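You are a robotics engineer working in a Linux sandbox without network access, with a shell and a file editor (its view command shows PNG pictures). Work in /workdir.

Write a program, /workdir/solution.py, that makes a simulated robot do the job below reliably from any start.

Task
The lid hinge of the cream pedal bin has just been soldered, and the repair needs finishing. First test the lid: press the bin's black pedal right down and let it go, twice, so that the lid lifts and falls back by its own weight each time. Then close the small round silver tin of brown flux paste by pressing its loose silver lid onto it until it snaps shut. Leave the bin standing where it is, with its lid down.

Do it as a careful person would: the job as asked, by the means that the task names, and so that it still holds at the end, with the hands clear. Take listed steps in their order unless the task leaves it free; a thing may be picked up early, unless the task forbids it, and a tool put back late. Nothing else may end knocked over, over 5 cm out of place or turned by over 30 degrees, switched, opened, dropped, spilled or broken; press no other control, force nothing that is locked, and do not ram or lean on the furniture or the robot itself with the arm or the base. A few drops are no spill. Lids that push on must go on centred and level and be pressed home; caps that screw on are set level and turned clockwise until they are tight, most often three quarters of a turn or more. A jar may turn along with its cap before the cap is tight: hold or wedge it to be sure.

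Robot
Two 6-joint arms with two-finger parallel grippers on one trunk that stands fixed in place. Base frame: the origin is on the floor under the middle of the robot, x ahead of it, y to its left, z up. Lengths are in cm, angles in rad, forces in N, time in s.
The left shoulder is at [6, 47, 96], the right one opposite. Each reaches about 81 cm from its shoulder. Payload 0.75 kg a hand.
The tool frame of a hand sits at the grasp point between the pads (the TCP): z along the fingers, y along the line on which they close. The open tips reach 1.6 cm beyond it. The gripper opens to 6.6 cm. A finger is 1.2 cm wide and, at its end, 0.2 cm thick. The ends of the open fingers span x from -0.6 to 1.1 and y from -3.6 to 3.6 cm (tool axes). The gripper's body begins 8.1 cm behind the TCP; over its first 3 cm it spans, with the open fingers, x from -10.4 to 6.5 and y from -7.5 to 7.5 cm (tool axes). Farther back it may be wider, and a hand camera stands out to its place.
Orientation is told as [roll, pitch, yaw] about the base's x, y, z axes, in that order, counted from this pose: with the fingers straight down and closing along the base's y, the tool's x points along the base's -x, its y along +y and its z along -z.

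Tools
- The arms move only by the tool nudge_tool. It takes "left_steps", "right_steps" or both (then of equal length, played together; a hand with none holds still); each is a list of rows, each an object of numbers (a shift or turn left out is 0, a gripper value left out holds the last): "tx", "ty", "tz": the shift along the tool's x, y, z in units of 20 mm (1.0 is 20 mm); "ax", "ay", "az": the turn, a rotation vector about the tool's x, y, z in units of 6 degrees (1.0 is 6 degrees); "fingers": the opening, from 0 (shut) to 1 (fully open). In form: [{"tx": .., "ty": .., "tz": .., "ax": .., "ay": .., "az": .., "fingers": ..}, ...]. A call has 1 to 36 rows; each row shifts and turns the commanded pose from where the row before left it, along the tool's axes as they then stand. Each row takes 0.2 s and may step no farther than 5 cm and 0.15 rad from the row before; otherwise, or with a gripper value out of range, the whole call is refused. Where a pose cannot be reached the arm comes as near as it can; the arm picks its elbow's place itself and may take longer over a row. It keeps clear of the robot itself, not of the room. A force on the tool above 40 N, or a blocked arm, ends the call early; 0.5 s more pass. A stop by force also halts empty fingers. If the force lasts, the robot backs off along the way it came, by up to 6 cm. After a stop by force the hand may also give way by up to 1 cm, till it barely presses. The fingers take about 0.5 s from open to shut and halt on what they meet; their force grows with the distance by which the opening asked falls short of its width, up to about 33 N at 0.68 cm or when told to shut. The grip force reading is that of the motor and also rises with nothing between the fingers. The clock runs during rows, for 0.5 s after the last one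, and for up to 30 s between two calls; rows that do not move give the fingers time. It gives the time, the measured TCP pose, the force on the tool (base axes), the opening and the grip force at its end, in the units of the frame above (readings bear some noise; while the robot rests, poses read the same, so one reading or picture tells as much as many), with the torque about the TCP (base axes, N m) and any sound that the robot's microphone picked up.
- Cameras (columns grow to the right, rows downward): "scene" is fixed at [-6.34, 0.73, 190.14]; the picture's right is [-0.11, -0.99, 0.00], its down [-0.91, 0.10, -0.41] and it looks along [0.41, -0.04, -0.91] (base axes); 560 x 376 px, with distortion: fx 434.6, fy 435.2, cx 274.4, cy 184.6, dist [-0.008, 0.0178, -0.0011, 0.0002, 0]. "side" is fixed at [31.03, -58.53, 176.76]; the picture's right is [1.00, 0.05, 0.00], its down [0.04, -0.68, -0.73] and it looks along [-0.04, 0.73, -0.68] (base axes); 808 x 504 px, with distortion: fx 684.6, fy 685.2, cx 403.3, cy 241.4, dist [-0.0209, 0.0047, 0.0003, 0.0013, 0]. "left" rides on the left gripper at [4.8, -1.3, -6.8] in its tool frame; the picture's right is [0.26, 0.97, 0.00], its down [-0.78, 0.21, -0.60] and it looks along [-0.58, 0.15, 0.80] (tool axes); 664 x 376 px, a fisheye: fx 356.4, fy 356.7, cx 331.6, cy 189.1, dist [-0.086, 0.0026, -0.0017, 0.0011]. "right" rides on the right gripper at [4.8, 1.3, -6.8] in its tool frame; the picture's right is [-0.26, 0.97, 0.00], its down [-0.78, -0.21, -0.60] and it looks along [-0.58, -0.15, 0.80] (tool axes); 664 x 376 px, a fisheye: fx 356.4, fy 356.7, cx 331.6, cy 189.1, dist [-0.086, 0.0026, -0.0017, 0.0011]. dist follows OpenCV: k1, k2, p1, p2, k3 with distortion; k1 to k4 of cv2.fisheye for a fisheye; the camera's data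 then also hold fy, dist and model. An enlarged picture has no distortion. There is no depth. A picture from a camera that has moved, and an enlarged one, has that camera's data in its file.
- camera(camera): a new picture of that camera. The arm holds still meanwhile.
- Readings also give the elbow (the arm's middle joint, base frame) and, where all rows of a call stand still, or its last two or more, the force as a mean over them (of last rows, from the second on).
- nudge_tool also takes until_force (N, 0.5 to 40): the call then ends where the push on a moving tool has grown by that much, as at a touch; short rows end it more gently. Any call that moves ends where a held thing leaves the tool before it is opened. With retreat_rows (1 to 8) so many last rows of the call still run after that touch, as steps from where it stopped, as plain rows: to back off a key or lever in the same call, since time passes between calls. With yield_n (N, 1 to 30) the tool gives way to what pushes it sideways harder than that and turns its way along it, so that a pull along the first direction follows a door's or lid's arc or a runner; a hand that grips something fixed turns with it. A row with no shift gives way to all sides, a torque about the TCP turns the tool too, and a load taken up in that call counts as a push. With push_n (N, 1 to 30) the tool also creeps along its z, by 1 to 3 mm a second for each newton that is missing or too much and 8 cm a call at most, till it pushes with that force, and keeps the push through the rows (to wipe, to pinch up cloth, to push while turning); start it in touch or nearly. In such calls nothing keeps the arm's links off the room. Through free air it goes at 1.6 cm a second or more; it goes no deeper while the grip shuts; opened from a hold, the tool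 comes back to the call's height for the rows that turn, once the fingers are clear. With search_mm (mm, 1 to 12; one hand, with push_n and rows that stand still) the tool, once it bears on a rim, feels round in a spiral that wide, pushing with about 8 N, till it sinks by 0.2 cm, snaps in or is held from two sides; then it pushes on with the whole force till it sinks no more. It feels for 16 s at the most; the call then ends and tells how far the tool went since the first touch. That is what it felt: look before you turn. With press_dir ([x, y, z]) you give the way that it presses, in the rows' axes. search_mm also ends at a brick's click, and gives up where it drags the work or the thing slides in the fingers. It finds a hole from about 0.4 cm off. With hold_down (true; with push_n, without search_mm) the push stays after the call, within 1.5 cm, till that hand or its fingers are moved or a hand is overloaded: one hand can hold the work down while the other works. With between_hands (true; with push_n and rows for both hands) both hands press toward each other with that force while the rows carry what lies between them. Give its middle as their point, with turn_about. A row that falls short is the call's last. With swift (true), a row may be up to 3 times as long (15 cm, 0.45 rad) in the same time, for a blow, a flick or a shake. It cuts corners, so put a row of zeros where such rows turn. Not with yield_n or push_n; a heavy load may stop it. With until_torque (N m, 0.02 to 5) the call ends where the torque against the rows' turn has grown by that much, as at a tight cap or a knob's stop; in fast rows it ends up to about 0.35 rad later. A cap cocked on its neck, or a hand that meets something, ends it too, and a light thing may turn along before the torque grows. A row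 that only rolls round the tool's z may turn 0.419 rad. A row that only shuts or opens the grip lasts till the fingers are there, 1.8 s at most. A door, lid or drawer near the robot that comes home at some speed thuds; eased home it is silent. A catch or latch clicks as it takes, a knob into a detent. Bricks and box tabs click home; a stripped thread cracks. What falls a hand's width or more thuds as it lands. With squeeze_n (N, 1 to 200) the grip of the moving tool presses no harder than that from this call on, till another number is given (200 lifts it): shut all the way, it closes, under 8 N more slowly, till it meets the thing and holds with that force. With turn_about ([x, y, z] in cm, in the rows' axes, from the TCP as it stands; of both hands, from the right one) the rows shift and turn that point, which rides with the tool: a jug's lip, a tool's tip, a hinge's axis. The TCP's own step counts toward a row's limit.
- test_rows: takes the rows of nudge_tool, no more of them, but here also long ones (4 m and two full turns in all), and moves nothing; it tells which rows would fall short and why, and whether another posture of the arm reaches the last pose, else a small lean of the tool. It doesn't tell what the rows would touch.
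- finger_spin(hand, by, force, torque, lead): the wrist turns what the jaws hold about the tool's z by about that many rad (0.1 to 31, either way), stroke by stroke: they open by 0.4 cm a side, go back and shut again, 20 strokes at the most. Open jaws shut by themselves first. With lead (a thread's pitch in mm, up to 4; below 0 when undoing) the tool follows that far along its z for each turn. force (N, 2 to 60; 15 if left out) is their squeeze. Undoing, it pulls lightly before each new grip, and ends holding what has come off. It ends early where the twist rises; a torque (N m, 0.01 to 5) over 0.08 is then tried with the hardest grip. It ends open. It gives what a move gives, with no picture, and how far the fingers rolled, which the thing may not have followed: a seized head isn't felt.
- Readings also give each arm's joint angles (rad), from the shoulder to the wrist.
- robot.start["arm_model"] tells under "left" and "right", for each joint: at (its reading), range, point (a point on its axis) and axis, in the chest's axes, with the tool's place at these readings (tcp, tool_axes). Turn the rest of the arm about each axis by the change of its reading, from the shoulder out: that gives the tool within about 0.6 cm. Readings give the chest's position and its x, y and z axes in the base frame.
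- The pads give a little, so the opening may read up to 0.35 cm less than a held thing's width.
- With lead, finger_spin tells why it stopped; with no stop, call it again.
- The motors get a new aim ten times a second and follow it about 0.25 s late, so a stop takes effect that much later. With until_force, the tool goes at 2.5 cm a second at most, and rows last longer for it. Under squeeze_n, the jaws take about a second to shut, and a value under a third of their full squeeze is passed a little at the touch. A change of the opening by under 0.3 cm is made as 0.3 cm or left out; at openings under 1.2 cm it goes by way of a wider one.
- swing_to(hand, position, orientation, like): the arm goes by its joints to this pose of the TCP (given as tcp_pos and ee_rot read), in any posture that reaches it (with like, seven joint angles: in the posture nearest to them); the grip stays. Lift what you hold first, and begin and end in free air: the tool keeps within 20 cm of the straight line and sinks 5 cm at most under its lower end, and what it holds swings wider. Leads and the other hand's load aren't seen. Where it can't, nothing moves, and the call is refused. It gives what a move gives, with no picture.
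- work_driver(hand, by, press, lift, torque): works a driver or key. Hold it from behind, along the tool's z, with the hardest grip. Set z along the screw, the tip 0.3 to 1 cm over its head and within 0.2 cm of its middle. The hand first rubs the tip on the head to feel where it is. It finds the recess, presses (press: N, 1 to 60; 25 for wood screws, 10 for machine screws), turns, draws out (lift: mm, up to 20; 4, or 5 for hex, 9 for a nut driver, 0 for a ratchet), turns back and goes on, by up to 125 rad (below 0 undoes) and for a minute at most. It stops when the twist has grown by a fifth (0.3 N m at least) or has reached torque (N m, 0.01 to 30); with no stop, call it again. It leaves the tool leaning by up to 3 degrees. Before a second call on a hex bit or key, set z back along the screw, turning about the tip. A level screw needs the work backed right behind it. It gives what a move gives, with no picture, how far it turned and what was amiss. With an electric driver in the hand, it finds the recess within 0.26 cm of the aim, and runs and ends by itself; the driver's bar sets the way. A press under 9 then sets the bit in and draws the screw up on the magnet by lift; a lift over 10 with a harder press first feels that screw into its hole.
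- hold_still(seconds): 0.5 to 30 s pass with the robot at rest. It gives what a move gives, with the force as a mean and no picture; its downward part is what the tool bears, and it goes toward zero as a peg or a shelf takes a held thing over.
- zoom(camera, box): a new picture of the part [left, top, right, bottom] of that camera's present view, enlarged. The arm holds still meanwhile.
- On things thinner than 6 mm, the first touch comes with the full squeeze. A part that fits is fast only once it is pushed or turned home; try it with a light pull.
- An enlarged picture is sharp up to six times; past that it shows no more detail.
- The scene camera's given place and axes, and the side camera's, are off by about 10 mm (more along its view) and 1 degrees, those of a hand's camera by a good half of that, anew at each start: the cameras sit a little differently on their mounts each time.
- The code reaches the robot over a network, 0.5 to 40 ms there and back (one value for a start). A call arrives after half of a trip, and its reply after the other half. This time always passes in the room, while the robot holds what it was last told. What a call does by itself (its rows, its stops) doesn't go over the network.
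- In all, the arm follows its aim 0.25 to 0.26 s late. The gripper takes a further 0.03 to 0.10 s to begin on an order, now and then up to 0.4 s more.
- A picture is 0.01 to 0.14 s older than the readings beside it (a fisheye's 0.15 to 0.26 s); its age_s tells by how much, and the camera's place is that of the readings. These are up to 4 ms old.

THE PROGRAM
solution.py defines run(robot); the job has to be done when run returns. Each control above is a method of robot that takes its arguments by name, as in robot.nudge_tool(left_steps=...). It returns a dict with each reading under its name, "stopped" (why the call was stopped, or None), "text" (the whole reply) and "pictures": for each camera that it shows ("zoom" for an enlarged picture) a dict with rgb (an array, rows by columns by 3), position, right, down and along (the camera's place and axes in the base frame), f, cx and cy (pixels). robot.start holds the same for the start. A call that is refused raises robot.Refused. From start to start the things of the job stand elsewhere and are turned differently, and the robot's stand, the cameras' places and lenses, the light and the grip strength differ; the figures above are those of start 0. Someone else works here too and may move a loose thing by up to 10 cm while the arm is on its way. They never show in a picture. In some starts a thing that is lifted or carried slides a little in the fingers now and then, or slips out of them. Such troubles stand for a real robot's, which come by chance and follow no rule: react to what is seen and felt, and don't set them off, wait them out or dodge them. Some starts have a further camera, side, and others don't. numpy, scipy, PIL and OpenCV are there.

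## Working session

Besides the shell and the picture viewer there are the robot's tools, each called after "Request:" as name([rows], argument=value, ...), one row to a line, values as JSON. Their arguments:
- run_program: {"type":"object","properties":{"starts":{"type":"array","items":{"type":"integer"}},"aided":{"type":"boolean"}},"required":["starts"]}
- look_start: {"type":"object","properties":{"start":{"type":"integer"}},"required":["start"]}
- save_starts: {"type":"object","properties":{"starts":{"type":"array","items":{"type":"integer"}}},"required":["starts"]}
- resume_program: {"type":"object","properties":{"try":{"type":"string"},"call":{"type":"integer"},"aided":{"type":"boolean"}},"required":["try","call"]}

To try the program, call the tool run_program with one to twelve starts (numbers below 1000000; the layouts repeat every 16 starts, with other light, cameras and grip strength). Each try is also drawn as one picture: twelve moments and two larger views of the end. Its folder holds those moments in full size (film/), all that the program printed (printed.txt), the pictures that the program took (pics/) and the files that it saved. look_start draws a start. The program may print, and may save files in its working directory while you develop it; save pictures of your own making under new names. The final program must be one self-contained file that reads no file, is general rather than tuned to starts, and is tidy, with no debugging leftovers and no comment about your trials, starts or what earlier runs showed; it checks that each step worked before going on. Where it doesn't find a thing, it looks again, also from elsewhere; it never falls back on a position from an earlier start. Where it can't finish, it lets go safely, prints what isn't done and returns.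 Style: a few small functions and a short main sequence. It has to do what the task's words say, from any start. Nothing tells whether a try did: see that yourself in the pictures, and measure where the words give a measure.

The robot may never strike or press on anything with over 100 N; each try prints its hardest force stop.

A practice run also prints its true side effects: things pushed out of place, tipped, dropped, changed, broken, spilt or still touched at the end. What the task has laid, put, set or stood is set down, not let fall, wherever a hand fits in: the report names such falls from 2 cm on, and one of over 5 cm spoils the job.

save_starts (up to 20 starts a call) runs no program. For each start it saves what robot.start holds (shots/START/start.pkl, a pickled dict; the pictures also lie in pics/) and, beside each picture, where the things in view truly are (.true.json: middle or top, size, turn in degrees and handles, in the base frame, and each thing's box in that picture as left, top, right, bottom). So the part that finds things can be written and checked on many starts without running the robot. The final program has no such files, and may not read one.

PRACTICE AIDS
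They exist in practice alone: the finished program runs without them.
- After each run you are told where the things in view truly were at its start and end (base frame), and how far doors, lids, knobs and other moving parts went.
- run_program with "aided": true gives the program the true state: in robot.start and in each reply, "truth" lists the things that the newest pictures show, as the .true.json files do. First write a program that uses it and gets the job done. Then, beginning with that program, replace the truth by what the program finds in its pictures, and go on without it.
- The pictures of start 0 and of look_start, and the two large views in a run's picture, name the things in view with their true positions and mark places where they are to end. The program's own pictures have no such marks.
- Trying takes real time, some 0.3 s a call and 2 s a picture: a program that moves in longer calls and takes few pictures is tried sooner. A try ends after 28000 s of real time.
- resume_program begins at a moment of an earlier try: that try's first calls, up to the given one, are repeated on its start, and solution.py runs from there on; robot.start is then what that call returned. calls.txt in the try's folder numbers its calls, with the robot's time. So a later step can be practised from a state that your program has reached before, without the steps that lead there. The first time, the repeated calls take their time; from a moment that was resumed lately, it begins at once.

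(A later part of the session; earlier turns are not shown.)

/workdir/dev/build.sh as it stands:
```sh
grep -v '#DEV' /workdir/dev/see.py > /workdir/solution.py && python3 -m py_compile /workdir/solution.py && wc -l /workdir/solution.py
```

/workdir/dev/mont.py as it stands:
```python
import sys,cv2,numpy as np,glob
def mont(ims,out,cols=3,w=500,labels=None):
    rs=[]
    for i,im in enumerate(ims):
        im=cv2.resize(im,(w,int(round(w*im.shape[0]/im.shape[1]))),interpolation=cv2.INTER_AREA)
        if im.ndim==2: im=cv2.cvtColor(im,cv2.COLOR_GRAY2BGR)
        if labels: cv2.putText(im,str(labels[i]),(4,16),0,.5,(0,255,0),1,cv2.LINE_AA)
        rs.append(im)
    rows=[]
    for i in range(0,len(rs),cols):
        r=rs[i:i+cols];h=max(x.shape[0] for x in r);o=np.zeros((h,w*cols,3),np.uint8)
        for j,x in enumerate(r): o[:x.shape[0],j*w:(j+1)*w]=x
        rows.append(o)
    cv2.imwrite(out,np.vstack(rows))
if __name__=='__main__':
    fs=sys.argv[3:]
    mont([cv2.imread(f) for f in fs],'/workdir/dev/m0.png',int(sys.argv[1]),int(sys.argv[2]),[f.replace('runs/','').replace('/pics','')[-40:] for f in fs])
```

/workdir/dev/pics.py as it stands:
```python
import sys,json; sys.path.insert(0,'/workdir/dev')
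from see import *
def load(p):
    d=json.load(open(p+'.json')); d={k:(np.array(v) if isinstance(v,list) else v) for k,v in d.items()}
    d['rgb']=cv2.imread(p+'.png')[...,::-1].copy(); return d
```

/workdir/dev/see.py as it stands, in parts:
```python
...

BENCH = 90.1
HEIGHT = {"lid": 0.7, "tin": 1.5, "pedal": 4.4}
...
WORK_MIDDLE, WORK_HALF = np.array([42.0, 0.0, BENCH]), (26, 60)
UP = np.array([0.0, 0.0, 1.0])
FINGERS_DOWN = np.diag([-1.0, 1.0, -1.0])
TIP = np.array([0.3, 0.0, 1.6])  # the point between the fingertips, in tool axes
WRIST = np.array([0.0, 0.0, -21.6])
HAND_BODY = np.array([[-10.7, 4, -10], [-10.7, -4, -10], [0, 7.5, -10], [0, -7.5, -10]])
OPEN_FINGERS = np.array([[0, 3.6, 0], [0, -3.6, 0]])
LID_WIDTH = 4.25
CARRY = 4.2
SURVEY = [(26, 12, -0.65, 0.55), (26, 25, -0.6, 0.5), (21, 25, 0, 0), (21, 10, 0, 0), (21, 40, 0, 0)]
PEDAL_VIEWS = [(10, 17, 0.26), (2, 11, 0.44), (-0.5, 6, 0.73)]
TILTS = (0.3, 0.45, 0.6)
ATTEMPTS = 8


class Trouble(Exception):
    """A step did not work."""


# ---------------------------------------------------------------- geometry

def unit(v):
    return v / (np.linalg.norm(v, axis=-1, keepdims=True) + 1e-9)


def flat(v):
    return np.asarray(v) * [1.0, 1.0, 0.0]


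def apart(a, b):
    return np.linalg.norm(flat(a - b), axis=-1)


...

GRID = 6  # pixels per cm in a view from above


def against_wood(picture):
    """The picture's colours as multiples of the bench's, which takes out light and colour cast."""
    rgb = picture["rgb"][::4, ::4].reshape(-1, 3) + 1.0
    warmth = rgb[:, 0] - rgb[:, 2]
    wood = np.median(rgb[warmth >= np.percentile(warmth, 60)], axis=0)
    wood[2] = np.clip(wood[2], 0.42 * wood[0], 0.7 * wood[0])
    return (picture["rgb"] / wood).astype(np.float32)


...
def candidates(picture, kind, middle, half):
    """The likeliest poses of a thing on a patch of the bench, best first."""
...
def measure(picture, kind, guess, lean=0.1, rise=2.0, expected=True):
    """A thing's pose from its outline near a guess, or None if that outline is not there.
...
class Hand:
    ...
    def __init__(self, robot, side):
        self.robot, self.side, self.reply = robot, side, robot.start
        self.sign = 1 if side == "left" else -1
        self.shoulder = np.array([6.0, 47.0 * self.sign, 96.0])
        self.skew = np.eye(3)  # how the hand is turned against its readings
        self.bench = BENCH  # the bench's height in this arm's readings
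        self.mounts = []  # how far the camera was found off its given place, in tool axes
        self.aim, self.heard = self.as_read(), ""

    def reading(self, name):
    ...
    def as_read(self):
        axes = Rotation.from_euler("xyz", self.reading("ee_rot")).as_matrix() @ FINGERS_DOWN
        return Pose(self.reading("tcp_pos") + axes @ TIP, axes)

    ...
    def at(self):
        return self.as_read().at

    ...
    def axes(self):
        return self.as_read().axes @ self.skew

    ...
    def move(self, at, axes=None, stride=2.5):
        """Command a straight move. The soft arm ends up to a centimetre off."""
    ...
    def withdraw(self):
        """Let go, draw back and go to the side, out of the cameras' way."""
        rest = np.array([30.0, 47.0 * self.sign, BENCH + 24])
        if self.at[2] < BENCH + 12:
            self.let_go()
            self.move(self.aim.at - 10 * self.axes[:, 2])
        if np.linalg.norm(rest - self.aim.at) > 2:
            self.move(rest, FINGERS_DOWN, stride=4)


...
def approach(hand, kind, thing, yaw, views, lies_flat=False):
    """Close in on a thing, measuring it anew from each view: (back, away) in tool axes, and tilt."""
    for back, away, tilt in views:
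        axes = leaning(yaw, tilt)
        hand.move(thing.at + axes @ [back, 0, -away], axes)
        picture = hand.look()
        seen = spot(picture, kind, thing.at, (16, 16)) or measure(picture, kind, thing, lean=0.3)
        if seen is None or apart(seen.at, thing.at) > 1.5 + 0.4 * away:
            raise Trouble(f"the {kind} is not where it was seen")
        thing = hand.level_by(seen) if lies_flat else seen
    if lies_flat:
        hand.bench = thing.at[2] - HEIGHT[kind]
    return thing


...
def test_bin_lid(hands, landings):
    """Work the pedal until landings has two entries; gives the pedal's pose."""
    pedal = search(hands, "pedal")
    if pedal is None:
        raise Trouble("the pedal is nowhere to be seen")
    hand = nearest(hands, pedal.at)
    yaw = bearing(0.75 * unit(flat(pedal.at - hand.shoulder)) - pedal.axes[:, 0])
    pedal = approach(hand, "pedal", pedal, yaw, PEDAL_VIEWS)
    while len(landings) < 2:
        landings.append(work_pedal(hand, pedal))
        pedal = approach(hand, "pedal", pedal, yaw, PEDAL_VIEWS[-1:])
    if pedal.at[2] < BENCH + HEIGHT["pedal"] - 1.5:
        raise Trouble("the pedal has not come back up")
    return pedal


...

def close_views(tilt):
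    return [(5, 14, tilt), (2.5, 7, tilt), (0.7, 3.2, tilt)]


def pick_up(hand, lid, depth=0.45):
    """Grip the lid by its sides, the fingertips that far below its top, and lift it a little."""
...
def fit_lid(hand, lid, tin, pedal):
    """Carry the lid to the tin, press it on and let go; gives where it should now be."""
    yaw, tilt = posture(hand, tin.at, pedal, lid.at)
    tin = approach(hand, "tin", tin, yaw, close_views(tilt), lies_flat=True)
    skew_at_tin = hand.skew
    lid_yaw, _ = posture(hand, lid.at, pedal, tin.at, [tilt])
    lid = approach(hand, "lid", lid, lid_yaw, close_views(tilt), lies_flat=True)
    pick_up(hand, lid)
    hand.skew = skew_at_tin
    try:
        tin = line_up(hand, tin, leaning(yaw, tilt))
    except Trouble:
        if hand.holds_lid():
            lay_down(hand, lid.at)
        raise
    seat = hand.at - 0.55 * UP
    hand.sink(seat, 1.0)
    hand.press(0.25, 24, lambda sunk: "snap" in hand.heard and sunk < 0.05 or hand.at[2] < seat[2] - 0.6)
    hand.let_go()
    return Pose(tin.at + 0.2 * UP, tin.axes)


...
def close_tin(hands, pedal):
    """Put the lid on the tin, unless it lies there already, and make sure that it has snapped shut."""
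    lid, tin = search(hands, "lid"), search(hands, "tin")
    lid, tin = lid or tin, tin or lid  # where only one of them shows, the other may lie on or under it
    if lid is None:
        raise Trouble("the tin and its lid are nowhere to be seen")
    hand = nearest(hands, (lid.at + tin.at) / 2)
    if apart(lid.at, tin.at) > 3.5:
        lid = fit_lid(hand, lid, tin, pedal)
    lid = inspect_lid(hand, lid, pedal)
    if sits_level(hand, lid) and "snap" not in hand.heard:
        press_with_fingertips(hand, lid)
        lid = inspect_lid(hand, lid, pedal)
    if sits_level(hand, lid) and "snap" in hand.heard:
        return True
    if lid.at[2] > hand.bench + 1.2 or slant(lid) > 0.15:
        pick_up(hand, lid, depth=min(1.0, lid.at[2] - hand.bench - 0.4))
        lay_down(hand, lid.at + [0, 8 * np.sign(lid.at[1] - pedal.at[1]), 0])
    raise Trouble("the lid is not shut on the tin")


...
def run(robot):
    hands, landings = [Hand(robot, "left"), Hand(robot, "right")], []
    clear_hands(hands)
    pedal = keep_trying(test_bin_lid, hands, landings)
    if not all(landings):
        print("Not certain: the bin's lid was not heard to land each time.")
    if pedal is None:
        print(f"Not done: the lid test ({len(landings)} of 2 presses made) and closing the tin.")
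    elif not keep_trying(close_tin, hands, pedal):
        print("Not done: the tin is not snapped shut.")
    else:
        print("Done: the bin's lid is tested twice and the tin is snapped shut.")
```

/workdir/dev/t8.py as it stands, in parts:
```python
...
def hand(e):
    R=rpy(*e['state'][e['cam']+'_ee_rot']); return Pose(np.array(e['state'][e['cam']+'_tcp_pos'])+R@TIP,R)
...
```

```bash
cd /workdir && python3 - <<'EOF'
s=open('dev/see.py').read()
def rep(a,b):
    global s
    assert s.count(a)==1,(a,s.count(a)); s=s.replace(a,b)
rep(s[s.index('BENCH = 90.1'):s.index('class Trouble')],'''UP = np.array([0.0, 0.0, 1.0])

# The bench and the sizes of the things. "lid" is the tin's lid.
BENCH = 90.1
WORK_MIDDLE, WORK_HALF = np.array([42.0, 0.0, BENCH]), (26, 60)  # the part of it within reach
HEIGHT = {"lid": 0.7, "tin": 1.5, "pedal": 4.4}
RADIUS = {"lid": 2.05, "tin": 1.86, "bin": 12.5}  # of the top edge
LID_WIDTH = 4.25
PEDAL_HALF = np.array([2.25, 4.55])  # its x points away from the bin
PEDAL_TO_BIN = 15.0

# The hand, in tool axes.
FINGERS_DOWN = np.diag([-1.0, 1.0, -1.0])
TIP = np.array([0.3, 0.0, 1.6])  # the point between the fingertips; the next three count from it
WRIST = np.array([0.0, 0.0, -21.6])
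HAND_BODY = np.array([[-10.7, 4, -10], [-10.7, -4, -10], [0, 7.5, -10], [0, -7.5, -10]])
OPEN_FINGERS = np.array([[0, 3.6, 0], [0, -3.6, 0]])

# The way of working.
SURVEY = [(26, 12, -0.65, 0.55), (26, 25, -0.6, 0.5), (21, 25, 0, 0), (21, 10, 0, 0),
          (21, 40, 0, 0)]  # the left hand's lookouts (x, y, yaw, tilt); mirrored for the right
PEDAL_VIEWS = [(10, 17, 0.26), (2, 11, 0.44), (-0.5, 6, 0.73)]  # tilted to keep the hand off the bin
TILTS = (0.3, 0.45, 0.6)  # at these the camera sees the tin's rim beneath the held lid
CARRY = 4.2  # height over the bench
GRID = 6  # pixels per cm in a view from above
ATTEMPTS = 8


''')
rep('''GRID = 6  # pixels per cm in a view from above


def against''','def against')
rep('''    if lies_flat:
        hand.bench = thing.at[2] - HEIGHT[kind]
''','')
rep('''    skew_at_tin = hand.skew
''','''    hand.bench, skew_at_tin = tin.at[2] - HEIGHT["tin"], hand.skew
''')
rep('''    pick_up(hand, lid)
    hand.skew = skew_at_tin
''','''    if overlap(lid, tin):
        hand.skew = skew_at_tin
        return lid
    pick_up(hand, lid)
    hand.skew = skew_at_tin
''')
rep('''def close_views(tilt)''','''def overlap(lid, tin):
    return apart(lid.at, tin.at) < RADIUS["lid"] + RADIUS["tin"] - 0.2


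def close_views(tilt)''')
rep('    if apart(lid.at, tin.at) > 3.5:','    if not overlap(lid, tin):')
rep('lid.at + [0, 8 * np.sign(lid.at[1] - pedal.at[1]), 0]','lid.at + 8 * unit(flat(hand.rest - lid.at))')
rep('''        rest = np.array([30.0, 47.0 * self.sign, BENCH + 24])
''','')
rep('''        if np.linalg.norm(rest - self.aim.at) > 2:
            self.move(rest,''','''        if np.linalg.norm(self.rest - self.aim.at) > 2:
            self.move(self.rest,''')
rep('''        self.skew = np.eye(3)  #''','''        self.rest = np.array([30.0, 47.0 * self.sign, BENCH + 24])
        self.skew = np.eye(3)  #''')
rep('''        self.aim, self.heard = self.as_read(), ""
''','''        self.aim = self.as_read()  # the commanded pose
        self.heard = ""
''')
rep('''    if not all(landings):
        print("Not certain: the bin's lid was not heard to land each time.")
    if pedal is None:''','''    if pedal is None:''')
rep('''        print("Not done: the tin is not snapped shut.")
''','''        print("Not done: the tin is not snapped shut.")
    elif not all(landings):
        print("The tin is shut, but the lid test is in doubt: the bin's lid was not heard to land each time.")
''')
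open('dev/see.py','w').write(s)
EOF
bash dev/build.sh; awk 'length>115' solution.py
```

```text
697 /workdir/solution.py
```

Request:
run_program(starts=[104,105,106,107,108,109,110,111,112,113,114,115])

```text
start 104: the program ran to its end; ended at 137 s after 155 calls; force stops 0; side effects: none; picture: runs/019_start104/film.png
truly, at the start (base frame, cm): pedal middle [50.5, -3.1, 94.0], turned to -0.0 degrees (shut 0.0, open 6.0); flux tin middle [39.0, 17.4, 90.8], turned 180.0 degrees; flux tin lid middle [46.0, 28.0, 90.4], turned -90.0 degrees
truly, at the end (base frame, cm): pedal middle [50.8, -2.9, 94.0], turned to -0.0 degrees (shut 0.0, open 6.0); flux tin middle [38.8, 17.4, 90.8], turned 180.0 degrees; loose guitar neck middle [57.4, 61.5, 91.2], turned -89.0 degrees; flux tin lid middle [38.8, 17.4, 91.6], turned -106.0 degrees; white jig wire middle [64.9, 36.3, 92.0], turned to 12.0 degrees (shut -8.0, open 22.0); potentiometer wiring jig middle [66.5, 40.0, 91.6], turned -81.0 degrees
truly, parts that move: pedal turns from 0 (shut) to 6 (open) degrees: -0 at the start, -0 to 6.5 on the way, -0 at the end; white jig wire turns from -8 (shut) to 22 (open) degrees: 12 at the start, 12 to 12 on the way, 12 at the end; pedal bin lid turns from 0 (shut) to 94 (open) degrees: -0 at the start, -0 to 39.2 on the way, -0 at the end; red pliers handle turns from 0 (shut) to 32 (open) degrees: -0 at the start, -0 to -0 on the way, -0 at the end
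Done: the bin's lid is tested twice and the tin is snapped shut.

start 105: the program ran to its end; ended at 130 s after 148 calls; force stops 0; side effects: none; picture: runs/019_start105/film.png
truly, at the start (base frame, cm): pedal middle [50.5, -3.1, 94.0], turned to -0.0 degrees (shut 0.0, open 6.0); flux tin middle [38.5, 21.4, 90.8], turned -163.0 degrees; flux tin lid middle [46.0, 28.0, 90.4], turned -90.0 degrees; potentiometer wiring jig middle [66.5, 40.0, 91.6], turned -81.0 degrees; yellow polishing cloth middle [65.3, 20.7, 90.2], its own corners [[56.3, 26.6, 90.2], [59.2, 11.5, 90.3], [74.0, 15.3, 90.4], [71.3, 29.9, 90.3]], 97% lying open; loose guitar neck middle [57.4, 61.5, 91.2], turned -89.0 degrees; spare machine head middle [73.6, 33.0, 91.7], turned -150.0 degrees
truly, at the end (base frame, cm): pedal middle [50.6, -3.0, 94.0], turned to -0.0 degrees (shut 0.0, open 6.0); flux tin middle [38.2, 21.3, 90.8], turned -163.0 degrees; flux tin lid middle [38.2, 21.3, 91.6], turned -102.0 degrees; loose guitar neck middle [57.4, 61.5, 91.2], turned -89.0 degrees; white jig wire middle [64.9, 36.3, 92.0], turned to 12.0 degrees (shut -8.0, open 22.0); potentiometer wiring jig middle [66.5, 40.0, 91.6], turned -81.0 degrees
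truly, parts that move: pedal turns from 0 (shut) to 6 (open) degrees: -0 at the start, -0 to 6.5 on the way, -0 at the end; white jig wire turns from -8 (shut) to 22 (open) degrees: 12 at the start, 12 to 12 on the way, 12 at the end; pedal bin lid turns from 0 (shut) to 94 (open) degrees: -0 at the start, -0 to 32 on the way, -0 at the end; red pliers handle turns from 0 (shut) to 32 (open) degrees: -0 at the start, -0 to -0 on the way, -0 at the end
Done: the bin's lid is tested twice and the tin is snapped shut.

start 106: the program ran to its end; ended at 136 s after 155 calls; force stops 0; side effects: none; picture: runs/019_start106/film.png
truly, at the start (base frame, cm): pedal middle [45.5, 1.9, 94.0], turned to -0.0 degrees (shut 0.0, open 6.0); flux tin middle [46.0, 26.5, 90.8], turned 156.0 degrees; flux tin lid middle [41.0, 33.0, 90.4], turned -90.0 degrees; white jig wire middle [59.9, 41.3, 92.0], turned to 12.0 degrees (shut -8.0, open 22.0)
truly, at the end (base frame, cm): pedal middle [45.5, 1.8, 94.0], turned to -0.0 degrees (shut 0.0, open 6.0); flux tin middle [45.9, 26.6, 90.8], turned 155.0 degrees; flux tin lid middle [45.9, 26.6, 91.6], turned -108.0 degrees; loose guitar neck middle [52.4, 66.5, 91.2], turned -89.0 degrees; white jig wire middle [59.9, 41.3, 92.0], turned to 12.0 degrees (shut -8.0, open 22.0); potentiometer wiring jig middle [61.5, 45.0, 91.6], turned -81.0 degrees; yellow polishing cloth middle [60.3, 25.7, 90.2], its own corners [[51.3, 31.6, 90.2], [54.2, 16.5, 90.3], [69.0, 20.3, 90.4], [66.3, 34.9, 90.3]], 97% lying open; spare machine head middle [67.9, 53.5, 91.7], turned -70.0 degrees
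truly, parts that move: pedal turns from 0 (shut) to 6 (open) degrees: -0 at the start, -0 to 6.5 on the way, -0 at the end; white jig wire turns from -8 (shut) to 22 (open) degrees: 12 at the start, 12 to 12 on the way, 12 at the end; pedal bin lid turns from 0 (shut) to 94 (open) degrees: -0 at the start, -0 to 34.3 on the way, -0 at the end; red pliers handle turns from 0 (shut) to 32 (open) degrees: -0 at the start, -0 to -0 on the way, -0 at the end
Done: the bin's lid is tested twice and the tin is snapped shut.

start 107: the program ran to its end; ended at 164 s after 176 calls; force stops 0; side effects: none; picture: runs/019_start107/film.png
truly, at the start (base frame, cm): pedal middle [45.5, -3.1, 94.0], turned to -0.0 degrees (shut 0.0, open 6.0); flux tin middle [46.4, 17.1, 90.8], turned 150.0 degrees; flux tin lid middle [41.0, 28.0, 90.4], turned -90.0 degrees; yellow polishing cloth middle [60.3, 20.7, 90.2], its own corners [[51.3, 26.6, 90.2], [54.2, 11.5, 90.3], [69.0, 15.3, 90.4], [66.3, 29.9, 90.3]], 97% lying open; white jig wire middle [59.9, 36.3, 92.0], turned to 12.0 degrees (shut -8.0, open 22.0)
truly, at the end (base frame, cm): pedal middle [45.5, -3.0, 94.0], turned to -0.0 degrees (shut 0.0, open 6.0); flux tin middle [43.7, 10.1, 90.8], turned 150.0 degrees; loose guitar neck middle [52.4, 61.5, 91.2], turned -89.0 degrees; white jig wire middle [59.9, 36.3, 92.0], turned to 12.0 degrees (shut -8.0, open 22.0); potentiometer wiring jig middle [61.5, 40.0, 91.6], turned -81.0 degrees; spare machine head middle [67.9, 48.5, 91.7], turned -70.0 degrees
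truly, parts that move: pedal turns from 0 (shut) to 6 (open) degrees: -0 at the start, -0 to 6.5 on the way, -0 at the end; white jig wire turns from -8 (shut) to 22 (open) degrees: 12 at the start, 12 to 12 on the way, 12 at the end; pedal bin lid turns from 0 (shut) to 94 (open) degrees: -0 at the start, -0 to 27.1 on the way, -0 at the end; red pliers handle turns from 0 (shut) to 32 (open) degrees: -0 at the start, -0 to -0 on the way, -0 at the end
Trouble: the tin is not where it was seen.
Done: the bin's lid is tested twice and the tin is snapped shut.

start 108: the program ran to its end; ended at 160 s after 179 calls; force stops 0; side effects: none; picture: runs/019_start108/film.png
truly, at the start (base frame, cm): pedal middle [45.5, -3.1, 94.0], turned to -0.0 degrees (shut 0.0, open 6.0); flux tin middle [34.3, 20.7, 90.8], turned -101.0 degrees; flux tin lid middle [41.0, 28.0, 90.4], turned -90.0 degrees; white jig wire middle [59.9, 36.3, 92.0], turned to 12.0 degrees (shut -8.0, open 22.0); pedal bin middle [60.0, -7.0, 107.3], turned -105.0 degrees; potentiometer wiring jig middle [61.5, 40.0, 91.6], turned -81.0 degrees; yellow polishing cloth middle [60.3, 20.7, 90.2], its own corners [[51.3, 26.6, 90.2], [54.3, 11.4, 90.3], [69.0, 15.3, 90.4], [66.3, 29.9, 90.3]], 97% lying open; pedal bin lid middle [59.9, -7.0, 126.4], turned to -0.0 degrees (shut 0.0, open 94.0); loose guitar neck middle [52.4, 61.5, 91.2], turned -89.0 degrees; spare machine head middle [68.6, 33.0, 91.7], turned -150.0 degrees; spare machine head middle [67.9, 48.5, 91.7], turned -70.0 degrees; spare machine head middle [70.7, 45.3, 91.7], turned 50.0 degrees; felt wax dauber middle [73.0, 18.0, 93.1], turned -90.0 degrees; red pliers handle middle [74.1, 39.5, 90.5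], turned to -0.0 degrees (shut 0.0, open 32.0)
truly, at the end (base frame, cm): pedal middle [45.6, -3.0, 94.0], turned to -0.0 degrees (shut 0.0, open 6.0); flux tin middle [40.5, 20.8, 90.8], turned -98.0 degrees; loose guitar neck middle [52.4, 61.5, 91.2], turned -89.0 degrees; flux tin lid middle [40.5, 20.8, 91.6], turned -62.0 degrees; white jig wire middle [59.9, 36.3, 92.0], turned to 12.0 degrees (shut -8.0, open 22.0); potentiometer wiring jig middle [61.5, 40.0, 91.6], turned -81.0 degrees; spare machine head middle [67.9, 48.5, 91.7], turned -70.0 degrees
truly, parts that move: pedal turns from 0 (shut) to 6 (open) degrees: -0 at the start, -0 to 6.5 on the way, -0 at the end; white jig wire turns from -8 (shut) to 22 (open) degrees: 12 at the start, 12 to 12 on the way, 12 at the end; pedal bin lid turns from 0 (shut) to 94 (open) degrees: -0 at the start, -0 to 41 on the way, -0 at the end; red pliers handle turns from 0 (shut) to 32 (open) degrees: -0 at the start, -0 to -0 on the way, -0 at the end
Trouble: the tin is not where it was seen.
Done: the bin's lid is tested twice and the tin is snapped shut.

start 109: the program ran to its end; ended at 154 s after 169 calls; force stops 0; side effects: none; picture: runs/019_start109/film.png
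truly, at the start (base frame, cm): pedal middle [45.5, -3.1, 94.0], turned to -0.0 degrees (shut 0.0, open 6.0); flux tin middle [31.4, 20.2, 90.8], turned -112.0 degrees; flux tin lid middle [41.0, 28.0, 90.4], turned -90.0 degrees; white jig wire middle [59.9, 36.3, 92.0], turned to 12.0 degrees (shut -8.0, open 22.0); potentiometer wiring jig middle [61.5, 40.0, 91.6], turned -81.0 degrees; loose guitar neck middle [52.4, 61.5, 91.2], turned -89.0 degrees; yellow polishing cloth middle [60.3, 20.7, 90.2], its own corners [[51.3, 26.6, 90.2], [54.2, 11.5, 90.3], [69.0, 15.3, 90.4], [66.3, 29.9, 90.3]], 97% lying open; spare machine head middle [68.6, 33.0, 91.7], turned -150.0 degrees; spare machine head middle [67.9, 48.5, 91.7], turned -70.0 degrees; spare machine head middle [70.7, 45.3, 91.7], turned 50.0 degrees
truly, at the end (base frame, cm): pedal middle [45.5, -3.2, 94.0], turned to -0.0 degrees (shut 0.0, open 6.0); flux tin middle [27.0, 16.2, 90.8], turned -137.0 degrees; loose guitar neck middle [52.4, 61.5, 91.2], turned -89.0 degrees; flux tin lid middle [27.0, 16.2, 91.6], turned -105.0 degrees; white jig wire middle [59.9, 36.3, 92.0], turned to 12.0 degrees (shut -8.0, open 22.0); potentiometer wiring jig middle [61.5, 40.0, 91.6], turned -81.0 degrees
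truly, parts that move: pedal turns from 0 (shut) to 6 (open) degrees: -0 at the start, -0 to 6.5 on the way, -0 at the end; white jig wire turns from -8 (shut) to 22 (open) degrees: 12 at the start, 12 to 12 on the way, 12 at the end; pedal bin lid turns from 0 (shut) to 94 (open) degrees: -0 at the start, -0 to 36.4 on the way, -0 at the end; red pliers handle turns from 0 (shut) to 32 (open) degrees: -0 at the start, -0 to -0 on the way, -0 at the end
Trouble: the tin is not where it was seen.
Done: the bin's lid is tested twice and the tin is snapped shut.

start 110: the program ran to its end; ended at 165 s after 174 calls; force stops 0; side effects: none; picture: runs/019_start110/film.png
truly, at the start (base frame, cm): pedal middle [45.5, -8.1, 94.0], turned to -0.0 degrees (shut 0.0, open 6.0); flux tin middle [31.7, 11.9, 90.8], turned 46.0 degrees; flux tin lid middle [41.0, 23.0, 90.4], turned -90.0 degrees; white jig wire middle [59.9, 31.3, 92.0], turned to 12.0 degrees (shut -8.0, open 22.0); yellow polishing cloth middle [60.3, 15.7, 90.2], its own corners [[51.3, 21.6, 90.2], [54.3, 6.4, 90.3], [69.0, 10.3, 90.4], [66.3, 24.9, 90.3]], 97% lying open; potentiometer wiring jig middle [61.5, 35.0, 91.6], turned -81.0 degrees; pedal bin middle [60.0, -12.0, 107.3], turned -105.0 degrees; pedal bin lid middle [59.9, -12.0, 126.4], turned to -0.0 degrees (shut 0.0, open 94.0); loose guitar neck middle [52.4, 56.5, 91.2], turned -89.0 degrees; spare machine head middle [68.6, 28.0, 91.7], turned -150.0 degrees; spare machine head middle [67.9, 43.5, 91.7], turned -70.0 degrees; spare machine head middle [70.7, 40.3, 91.7], turned 50.0 degrees; felt wax dauber middle [73.0, 13.0, 93.1], turned -90.0 degrees
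truly, at the end (base frame, cm): pedal middle [45.6, -8.0, 94.0], turned to -0.0 degrees (shut 0.0, open 6.0); flux tin middle [31.7, 12.0, 90.8], turned 47.0 degrees; loose guitar neck middle [52.4, 56.5, 91.2], turned -89.0 degrees; white jig wire middle [59.9, 31.3, 92.0], turned to 12.0 degrees (shut -8.0, open 22.0); potentiometer wiring jig middle [61.5, 35.0, 91.6], turned -81.0 degrees; flux tin lid middle [31.7, 12.0, 91.6], turned -107.0 degrees; spare machine head middle [67.9, 43.5, 91.7], turned -70.0 degrees
truly, parts that move: pedal turns from 0 (shut) to 6 (open) degrees: -0 at the start, -0 to 6.5 on the way, -0 at the end; white jig wire turns from -8 (shut) to 22 (open) degrees: 12 at the start, 12 to 12 on the way, 12 at the end; pedal bin lid turns from 0 (shut) to 94 (open) degrees: -0 at the start, -0 to 34.3 on the way, -0 at the end; red pliers handle turns from 0 (shut) to 32 (open) degrees: -0 at the start, -0 to -0 on the way, -0 at the end
Done: the bin's lid is tested twice and the tin is snapped shut.

start 111: the program ran to its end; ended at 136 s after 153 calls; force stops 0; side effects: none; picture: runs/019_start111/film.png
truly, at the start (base frame, cm): pedal middle [45.5, 1.9, 94.0], turned to -0.0 degrees (shut 0.0, open 6.0); flux tin middle [41.6, 17.2, 90.8], turned 160.0 degrees; flux tin lid middle [41.0, 33.0, 90.4], turned -90.0 degrees; white jig wire middle [59.9, 41.3, 92.0], turned to 12.0 degrees (shut -8.0, open 22.0); potentiometer wiring jig middle [61.5, 45.0, 91.6], turned -81.0 degrees; yellow polishing cloth middle [60.3, 25.7, 90.2], its own corners [[51.3, 31.6, 90.2], [54.2, 16.5, 90.3], [69.0, 20.3, 90.4], [66.3, 34.9, 90.3]], 97% lying open; loose guitar neck middle [52.4, 66.5, 91.2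], turned -89.0 degrees
truly, at the end (base frame, cm): pedal middle [45.5, 1.9, 94.0], turned to -0.0 degrees (shut 0.0, open 6.0); flux tin middle [41.6, 17.3, 90.8], turned 160.0 degrees; loose guitar neck middle [52.4, 66.5, 91.2], turned -89.0 degrees; white jig wire middle [59.9, 41.3, 92.0], turned to 12.0 degrees (shut -8.0, open 22.0); flux tin lid middle [41.6, 17.3, 91.6], turned -107.0 degrees; potentiometer wiring jig middle [61.5, 45.0, 91.6], turned -81.0 degrees; yellow polishing cloth middle [60.3, 25.7, 90.2], its own corners [[51.3, 31.6, 90.2], [54.2, 16.5, 90.3], [69.0, 20.3, 90.4], [66.3, 34.9, 90.3]], 97% lying open
truly, parts that move: pedal turns from 0 (shut) to 6 (open) degrees: -0 at the start, -0 to 6.5 on the way, -0 at the end; white jig wire turns from -8 (shut) to 22 (open) degrees: 12 at the start, 12 to 12 on the way, 12 at the end; pedal bin lid turns from 0 (shut) to 94 (open) degrees: -0 at the start, -0 to 37.1 on the way, -0 at the end; red pliers handle turns from 0 (shut) to 32 (open) degrees: -0 at the start, -0 to -0 on the way, -0 at the end
Done: the bin's lid is tested twice and the tin is snapped shut.

start 112: the program ran to its end; ended at 153 s after 169 calls; force stops 0; side effects: none; picture: runs/019_start112/film.png
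truly, at the start (base frame, cm): pedal middle [45.5, 1.9, 94.0], turned to -0.0 degrees (shut 0.0, open 6.0); flux tin middle [32.0, 12.7, 90.8], turned -109.0 degrees; flux tin lid middle [41.0, 33.0, 90.4], turned -90.0 degrees; white jig wire middle [59.9, 41.3, 92.0], turned to 12.0 degrees (shut -8.0, open 22.0); yellow polishing cloth middle [60.3, 25.7, 90.2], its own corners [[51.3, 31.6, 90.2], [54.2, 16.5, 90.3], [69.0, 20.3, 90.4], [66.3, 34.9, 90.3]], 97% lying open
truly, at the end (base frame, cm): pedal middle [45.6, 1.8, 94.0], turned to -0.0 degrees (shut 0.0, open 6.0); flux tin middle [26.1, 9.7, 90.8], turned -129.0 degrees; loose guitar neck middle [52.4, 66.5, 91.2], turned -89.0 degrees; white jig wire middle [59.9, 41.3, 92.0], turned to 12.0 degrees (shut -8.0, open 22.0); potentiometer wiring jig middle [61.5, 45.0, 91.6], turned -81.0 degrees; flux tin lid middle [26.1, 9.7, 91.6], turned -129.0 degrees; yellow polishing cloth middle [60.3, 25.7, 90.2], its own corners [[51.3, 31.6, 90.2], [54.2, 16.5, 90.3], [69.0, 20.3, 90.4], [66.3, 34.9, 90.3]], 97% lying open
truly, parts that move: pedal turns from 0 (shut) to 6 (open) degrees: -0 at the start, -0 to 6.5 on the way, -0 at the end; white jig wire turns from -8 (shut) to 22 (open) degrees: 12 at the start, 12 to 12 on the way, 12 at the end; pedal bin lid turns from 0 (shut) to 94 (open) degrees: -0 at the start, -0 to 27.8 on the way, -0 at the end; red pliers handle turns from 0 (shut) to 32 (open) degrees: -0 at the start, -0 to -0 on the way, -0 at the end
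Trouble: the tin is not where it was seen.
Done: the bin's lid is tested twice and the tin is snapped shut.

start 113: the program ran to its end; ended at 142 s after 160 calls; force stops 0; side effects: none; picture: runs/019_start113/film.png
truly, at the start (base frame, cm): pedal middle [45.5, -3.1, 94.0], turned to -0.0 degrees (shut 0.0, open 6.0); flux tin middle [28.4, 17.5, 90.8], turned 101.0 degrees; flux tin lid middle [41.0, 28.0, 90.4], turned -90.0 degrees; pedal bin middle [60.0, -7.0, 107.3], turned -105.0 degrees; pedal bin lid middle [59.9, -7.0, 126.4], turned to -0.0 degrees (shut 0.0, open 94.0); yellow polishing cloth middle [60.3, 20.7, 90.2], its own corners [[51.3, 26.6, 90.2], [54.3, 11.4, 90.3], [69.0, 15.3, 90.4], [66.3, 29.9, 90.3]], 97% lying open; white jig wire middle [59.9, 36.3, 92.0], turned to 12.0 degrees (shut -8.0, open 22.0); potentiometer wiring jig middle [61.5, 40.0, 91.6], turned -81.0 degrees
truly, at the end (base frame, cm): pedal middle [45.4, -3.3, 94.0], turned to -0.0 degrees (shut 0.0, open 6.0); flux tin middle [28.2, 17.6, 90.8], turned 102.0 degrees; loose guitar neck middle [52.4, 61.5, 91.2], turned -89.0 degrees; flux tin lid middle [28.2, 17.6, 91.6], turned -110.0 degrees; white jig wire middle [59.9, 36.3, 92.0], turned to 12.0 degrees (shut -8.0, open 22.0); potentiometer wiring jig middle [61.5, 40.0, 91.6], turned -81.0 degrees
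truly, parts that move: pedal turns from 0 (shut) to 6 (open) degrees: -0 at the start, -0 to 6.5 on the way, -0 at the end; pedal bin lid turns from 0 (shut) to 94 (open) degrees: -0 at the start, -0 to 40.6 on the way, -0 at the end; white jig wire turns from -8 (shut) to 22 (open) degrees: 12 at the start, 12 to 12 on the way, 12 at the end; red pliers handle turns from 0 (shut) to 32 (open) degrees: -0 at the start, -0 to -0 on the way, -0 at the end
Done: the bin's lid is tested twice and the tin is snapped shut.

start 114: the program ran to its end; ended at 146 s after 158 calls; force stops 0; side effects: none; picture: runs/019_start114/film.png
truly, at the start (base frame, cm): pedal middle [45.5, -8.1, 94.0], turned to -0.0 degrees (shut 0.0, open 6.0); flux tin middle [35.4, 12.5, 90.8], turned 47.0 degrees; flux tin lid middle [41.0, 23.0, 90.4], turned -90.0 degrees; pedal bin middle [60.0, -12.0, 107.3], turned -105.0 degrees; white jig wire middle [59.9, 31.3, 92.0], turned to 12.0 degrees (shut -8.0, open 22.0); pedal bin lid middle [59.9, -12.0, 126.4], turned to -0.0 degrees (shut 0.0, open 94.0); potentiometer wiring jig middle [61.5, 35.0, 91.6], turned -81.0 degrees; yellow polishing cloth middle [60.3, 15.7, 90.2], its own corners [[51.3, 21.6, 90.2], [54.3, 6.4, 90.3], [69.0, 10.3, 90.4], [66.3, 24.9, 90.3]], 97% lying open; loose guitar neck middle [52.4, 56.5, 91.2], turned -89.0 degrees; spare machine head middle [68.6, 28.0, 91.7], turned -150.0 degrees; spare machine head middle [67.9, 43.5, 91.7], turned -70.0 degrees
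truly, at the end (base frame, cm): pedal middle [45.6, -8.0, 94.0], turned to -0.0 degrees (shut 0.0, open 6.0); flux tin middle [35.3, 12.5, 90.8], turned 46.0 degrees; loose guitar neck middle [52.4, 56.5, 91.2], turned -89.0 degrees; white jig wire middle [59.9, 31.3, 92.0], turned to 12.0 degrees (shut -8.0, open 22.0); potentiometer wiring jig middle [61.5, 35.0, 91.6], turned -81.0 degrees; flux tin lid middle [35.3, 12.5, 91.6], turned -104.0 degrees
truly, parts that move: pedal turns from 0 (shut) to 6 (open) degrees: -0 at the start, -0 to 6.5 on the way, -0 at the end; white jig wire turns from -8 (shut) to 22 (open) degrees: 12 at the start, 12 to 12 on the way, 12 at the end; pedal bin lid turns from 0 (shut) to 94 (open) degrees: -0 at the start, -0 to 32.9 on the way, -0 at the end; red pliers handle turns from 0 (shut) to 32 (open) degrees: -0 at the start, -0 to -0 on the way, -0 at the end
Done: the bin's lid is tested twice and the tin is snapped shut.

start 115: the program ran to its end; ended at 137 s after 151 calls; force stops 0; side effects: none; picture: runs/019_start115/film.png
truly, at the start (base frame, cm): pedal middle [50.5, -8.1, 94.0], turned to -0.0 degrees (shut 0.0, open 6.0); flux tin middle [41.8, 7.8, 90.8], turned 98.0 degrees; flux tin lid middle [46.0, 23.0, 90.4], turned -90.0 degrees; yellow polishing cloth middle [65.3, 15.7, 90.2], its own corners [[56.3, 21.6, 90.2], [59.2, 6.5, 90.3], [74.0, 10.3, 90.4], [71.3, 24.9, 90.3]], 97% lying open; potentiometer wiring jig middle [66.5, 35.0, 91.6], turned -81.0 degrees
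truly, at the end (base frame, cm): pedal middle [50.6, -8.0, 94.0], turned to -0.0 degrees (shut 0.0, open 6.0); flux tin middle [41.7, 8.0, 90.8], turned 99.0 degrees; loose guitar neck middle [57.4, 56.5, 91.2], turned -89.0 degrees; white jig wire middle [64.9, 31.3, 92.0], turned to 12.0 degrees (shut -8.0, open 22.0); potentiometer wiring jig middle [66.5, 35.0, 91.6], turned -81.0 degrees
truly, parts that move: pedal turns from 0 (shut) to 6 (open) degrees: -0 at the start, -0 to 6.5 on the way, -0 at the end; white jig wire turns from -8 (shut) to 22 (open) degrees: 12 at the start, 12 to 12 on the way, 12 at the end; pedal bin lid turns from 0 (shut) to 94 (open) degrees: -0 at the start, -0 to 41.3 on the way, -0 at the end; red pliers handle turns from 0 (shut) to 32 (open) degrees: -0 at the start, -0 to -0 on the way, -0 at the end
Done: the bin's lid is tested twice and the tin is snapped shut.
```

```bash
cd /workdir && cp solution.py dev/fallback_019.py; python3 dev/mont.py 4 400 $(for d in runs/019_start*; do ls $d/pics/*_left.png | tail -1; done)
```

```text
(no output)
```

View /workdir/dev/m0.png

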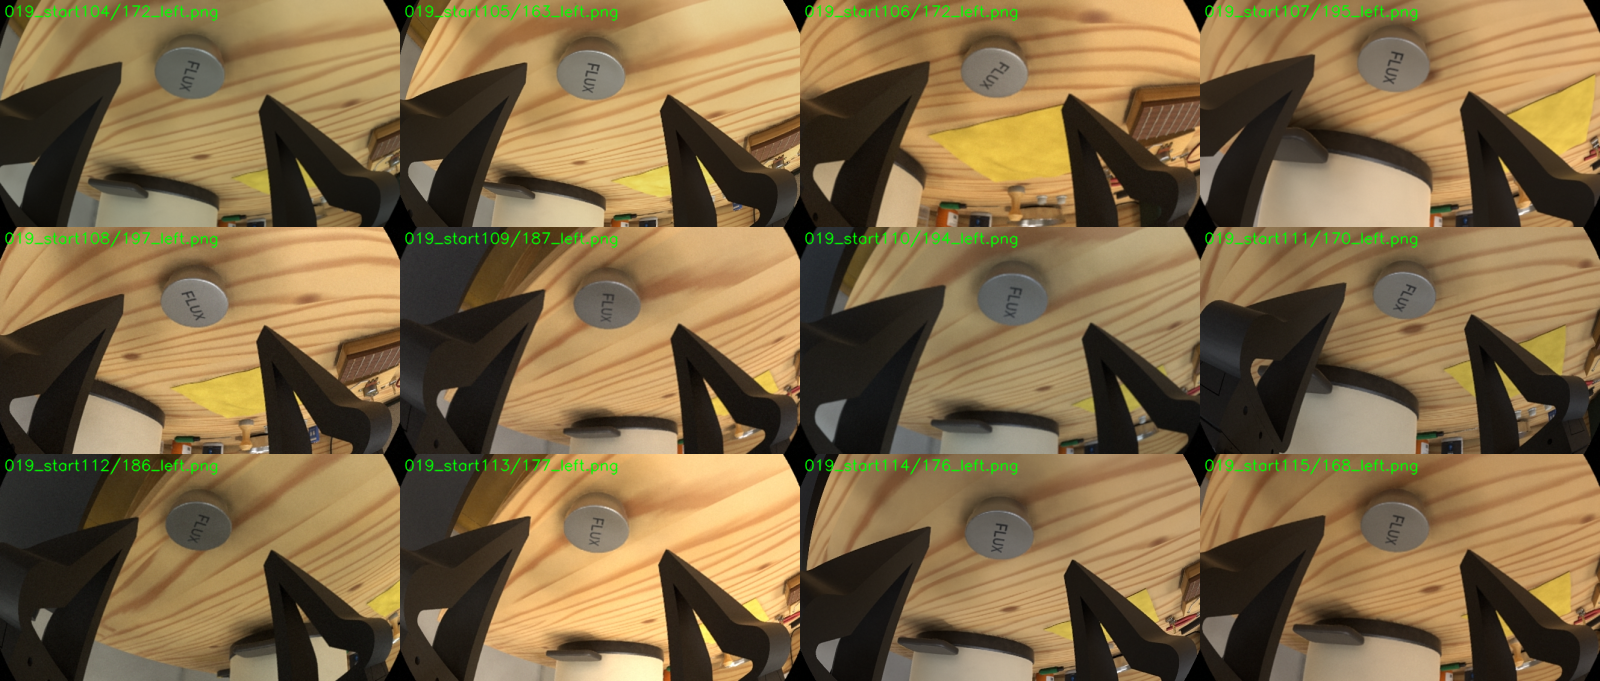

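View /workdir/runs/019_start107/film.png

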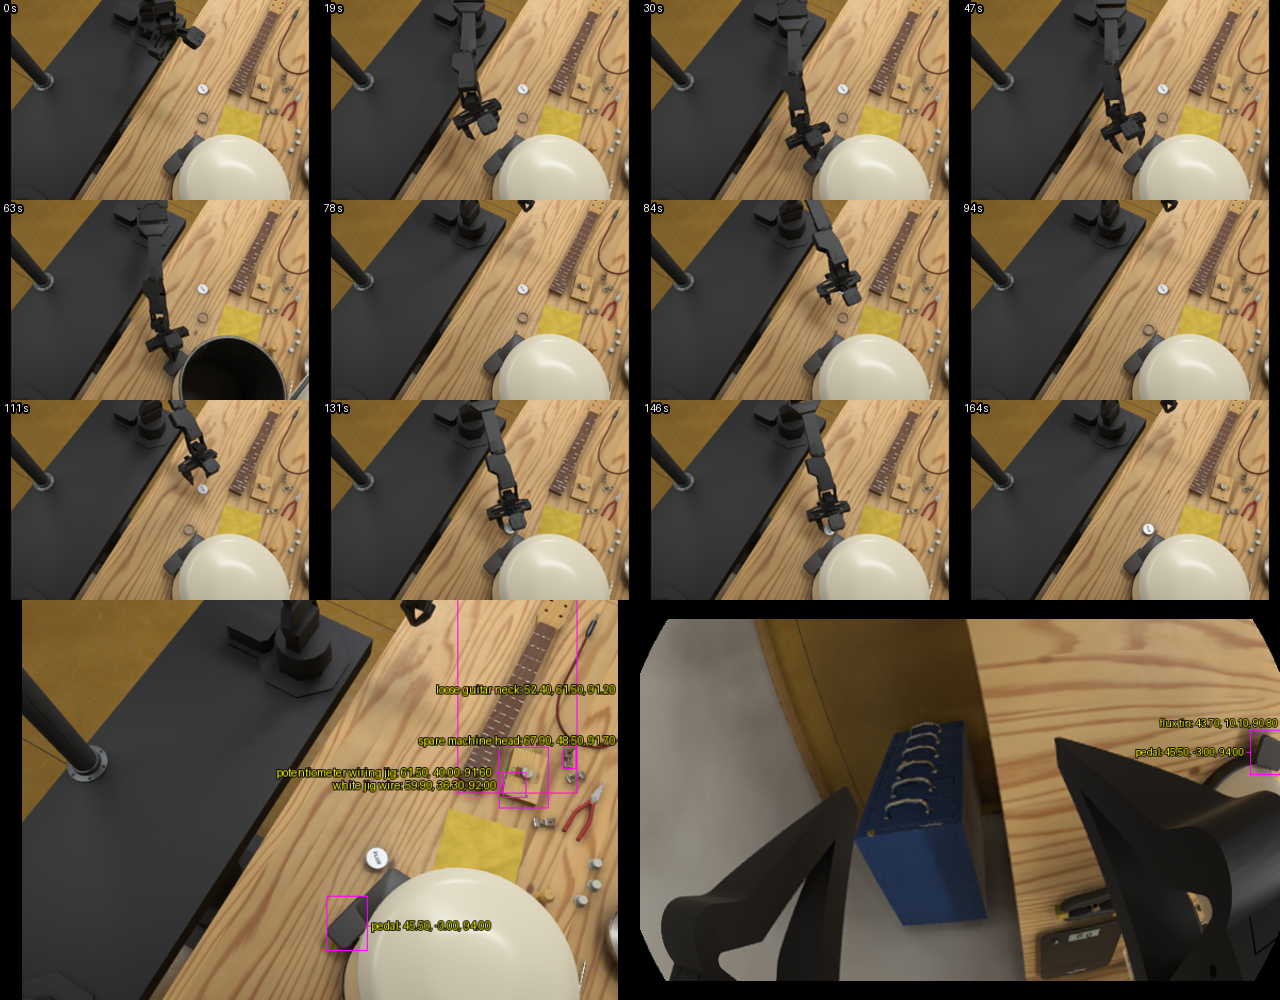

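```bash
cd /workdir && for d in runs/019_start*; do echo ${d:14} $(ls $d/pics/*.png | xargs -n1 basename | grep -v ^000 | sed 's/.*_//; s/.png//; s/left/l/; s/right/R/; s/scene/S/; s/side/D/; s/zoom/z/' | tr -d '\n'); done; cat > dev/t16.py <<'EOF'
import sys,glob; sys.path.insert(0,'dev')
from pics import *
np.set_printoptions(precision=2,suppress=True,linewidth=200)
for f in sorted(glob.glob('runs/019_start110/pics/*_left.png'))[1:4]:
    pic=load(f[:-4]);print(f)
    for g in candidates(pic,'pedal',WORK_MIDDLE,WORK_HALF):
        r=measure(pic,'pedal',g,expected=False); print(g.at,round(candidates.score,2),measure.last[0].at,round(measure.last[1],2),bool(r))
EOF
python3 dev/t16.py; python3 dev/mont.py 3 500 $(ls runs/019_start110/pics/*t.png | grep -v /000 | head -6)
```

```text
104 lRRRRRSzSzlllllllllll
105 lRRRRRSzSzlllllllllll
106 llllllSzSzlllllllllll
107 lllllllSzSzlllSzSzlllllllllll
108 lRRRRRSzSzlllSzSzlllllllllll
109 lRRRRRSzSzlllSzSzlllllllllll
110 lllllRRRRRRSzSzlllllllllll
111 llllllSzSzlllllllllll
112 llllllSzSzlllSzSzlllllllllll
113 lRRRRRSzSzlllllllllll
114 lRRRRRSzSzlllllllllll
115 lRRRRRSzSzlllllllllll
runs/019_start110/pics/006_left.png
[44.5  -8.33 94.5 ] 0.28 [44.29 -9.03 95.04] 0.69 False
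runs/019_start110/pics/009_left.png
runs/019_start110/pics/013_left.png
```

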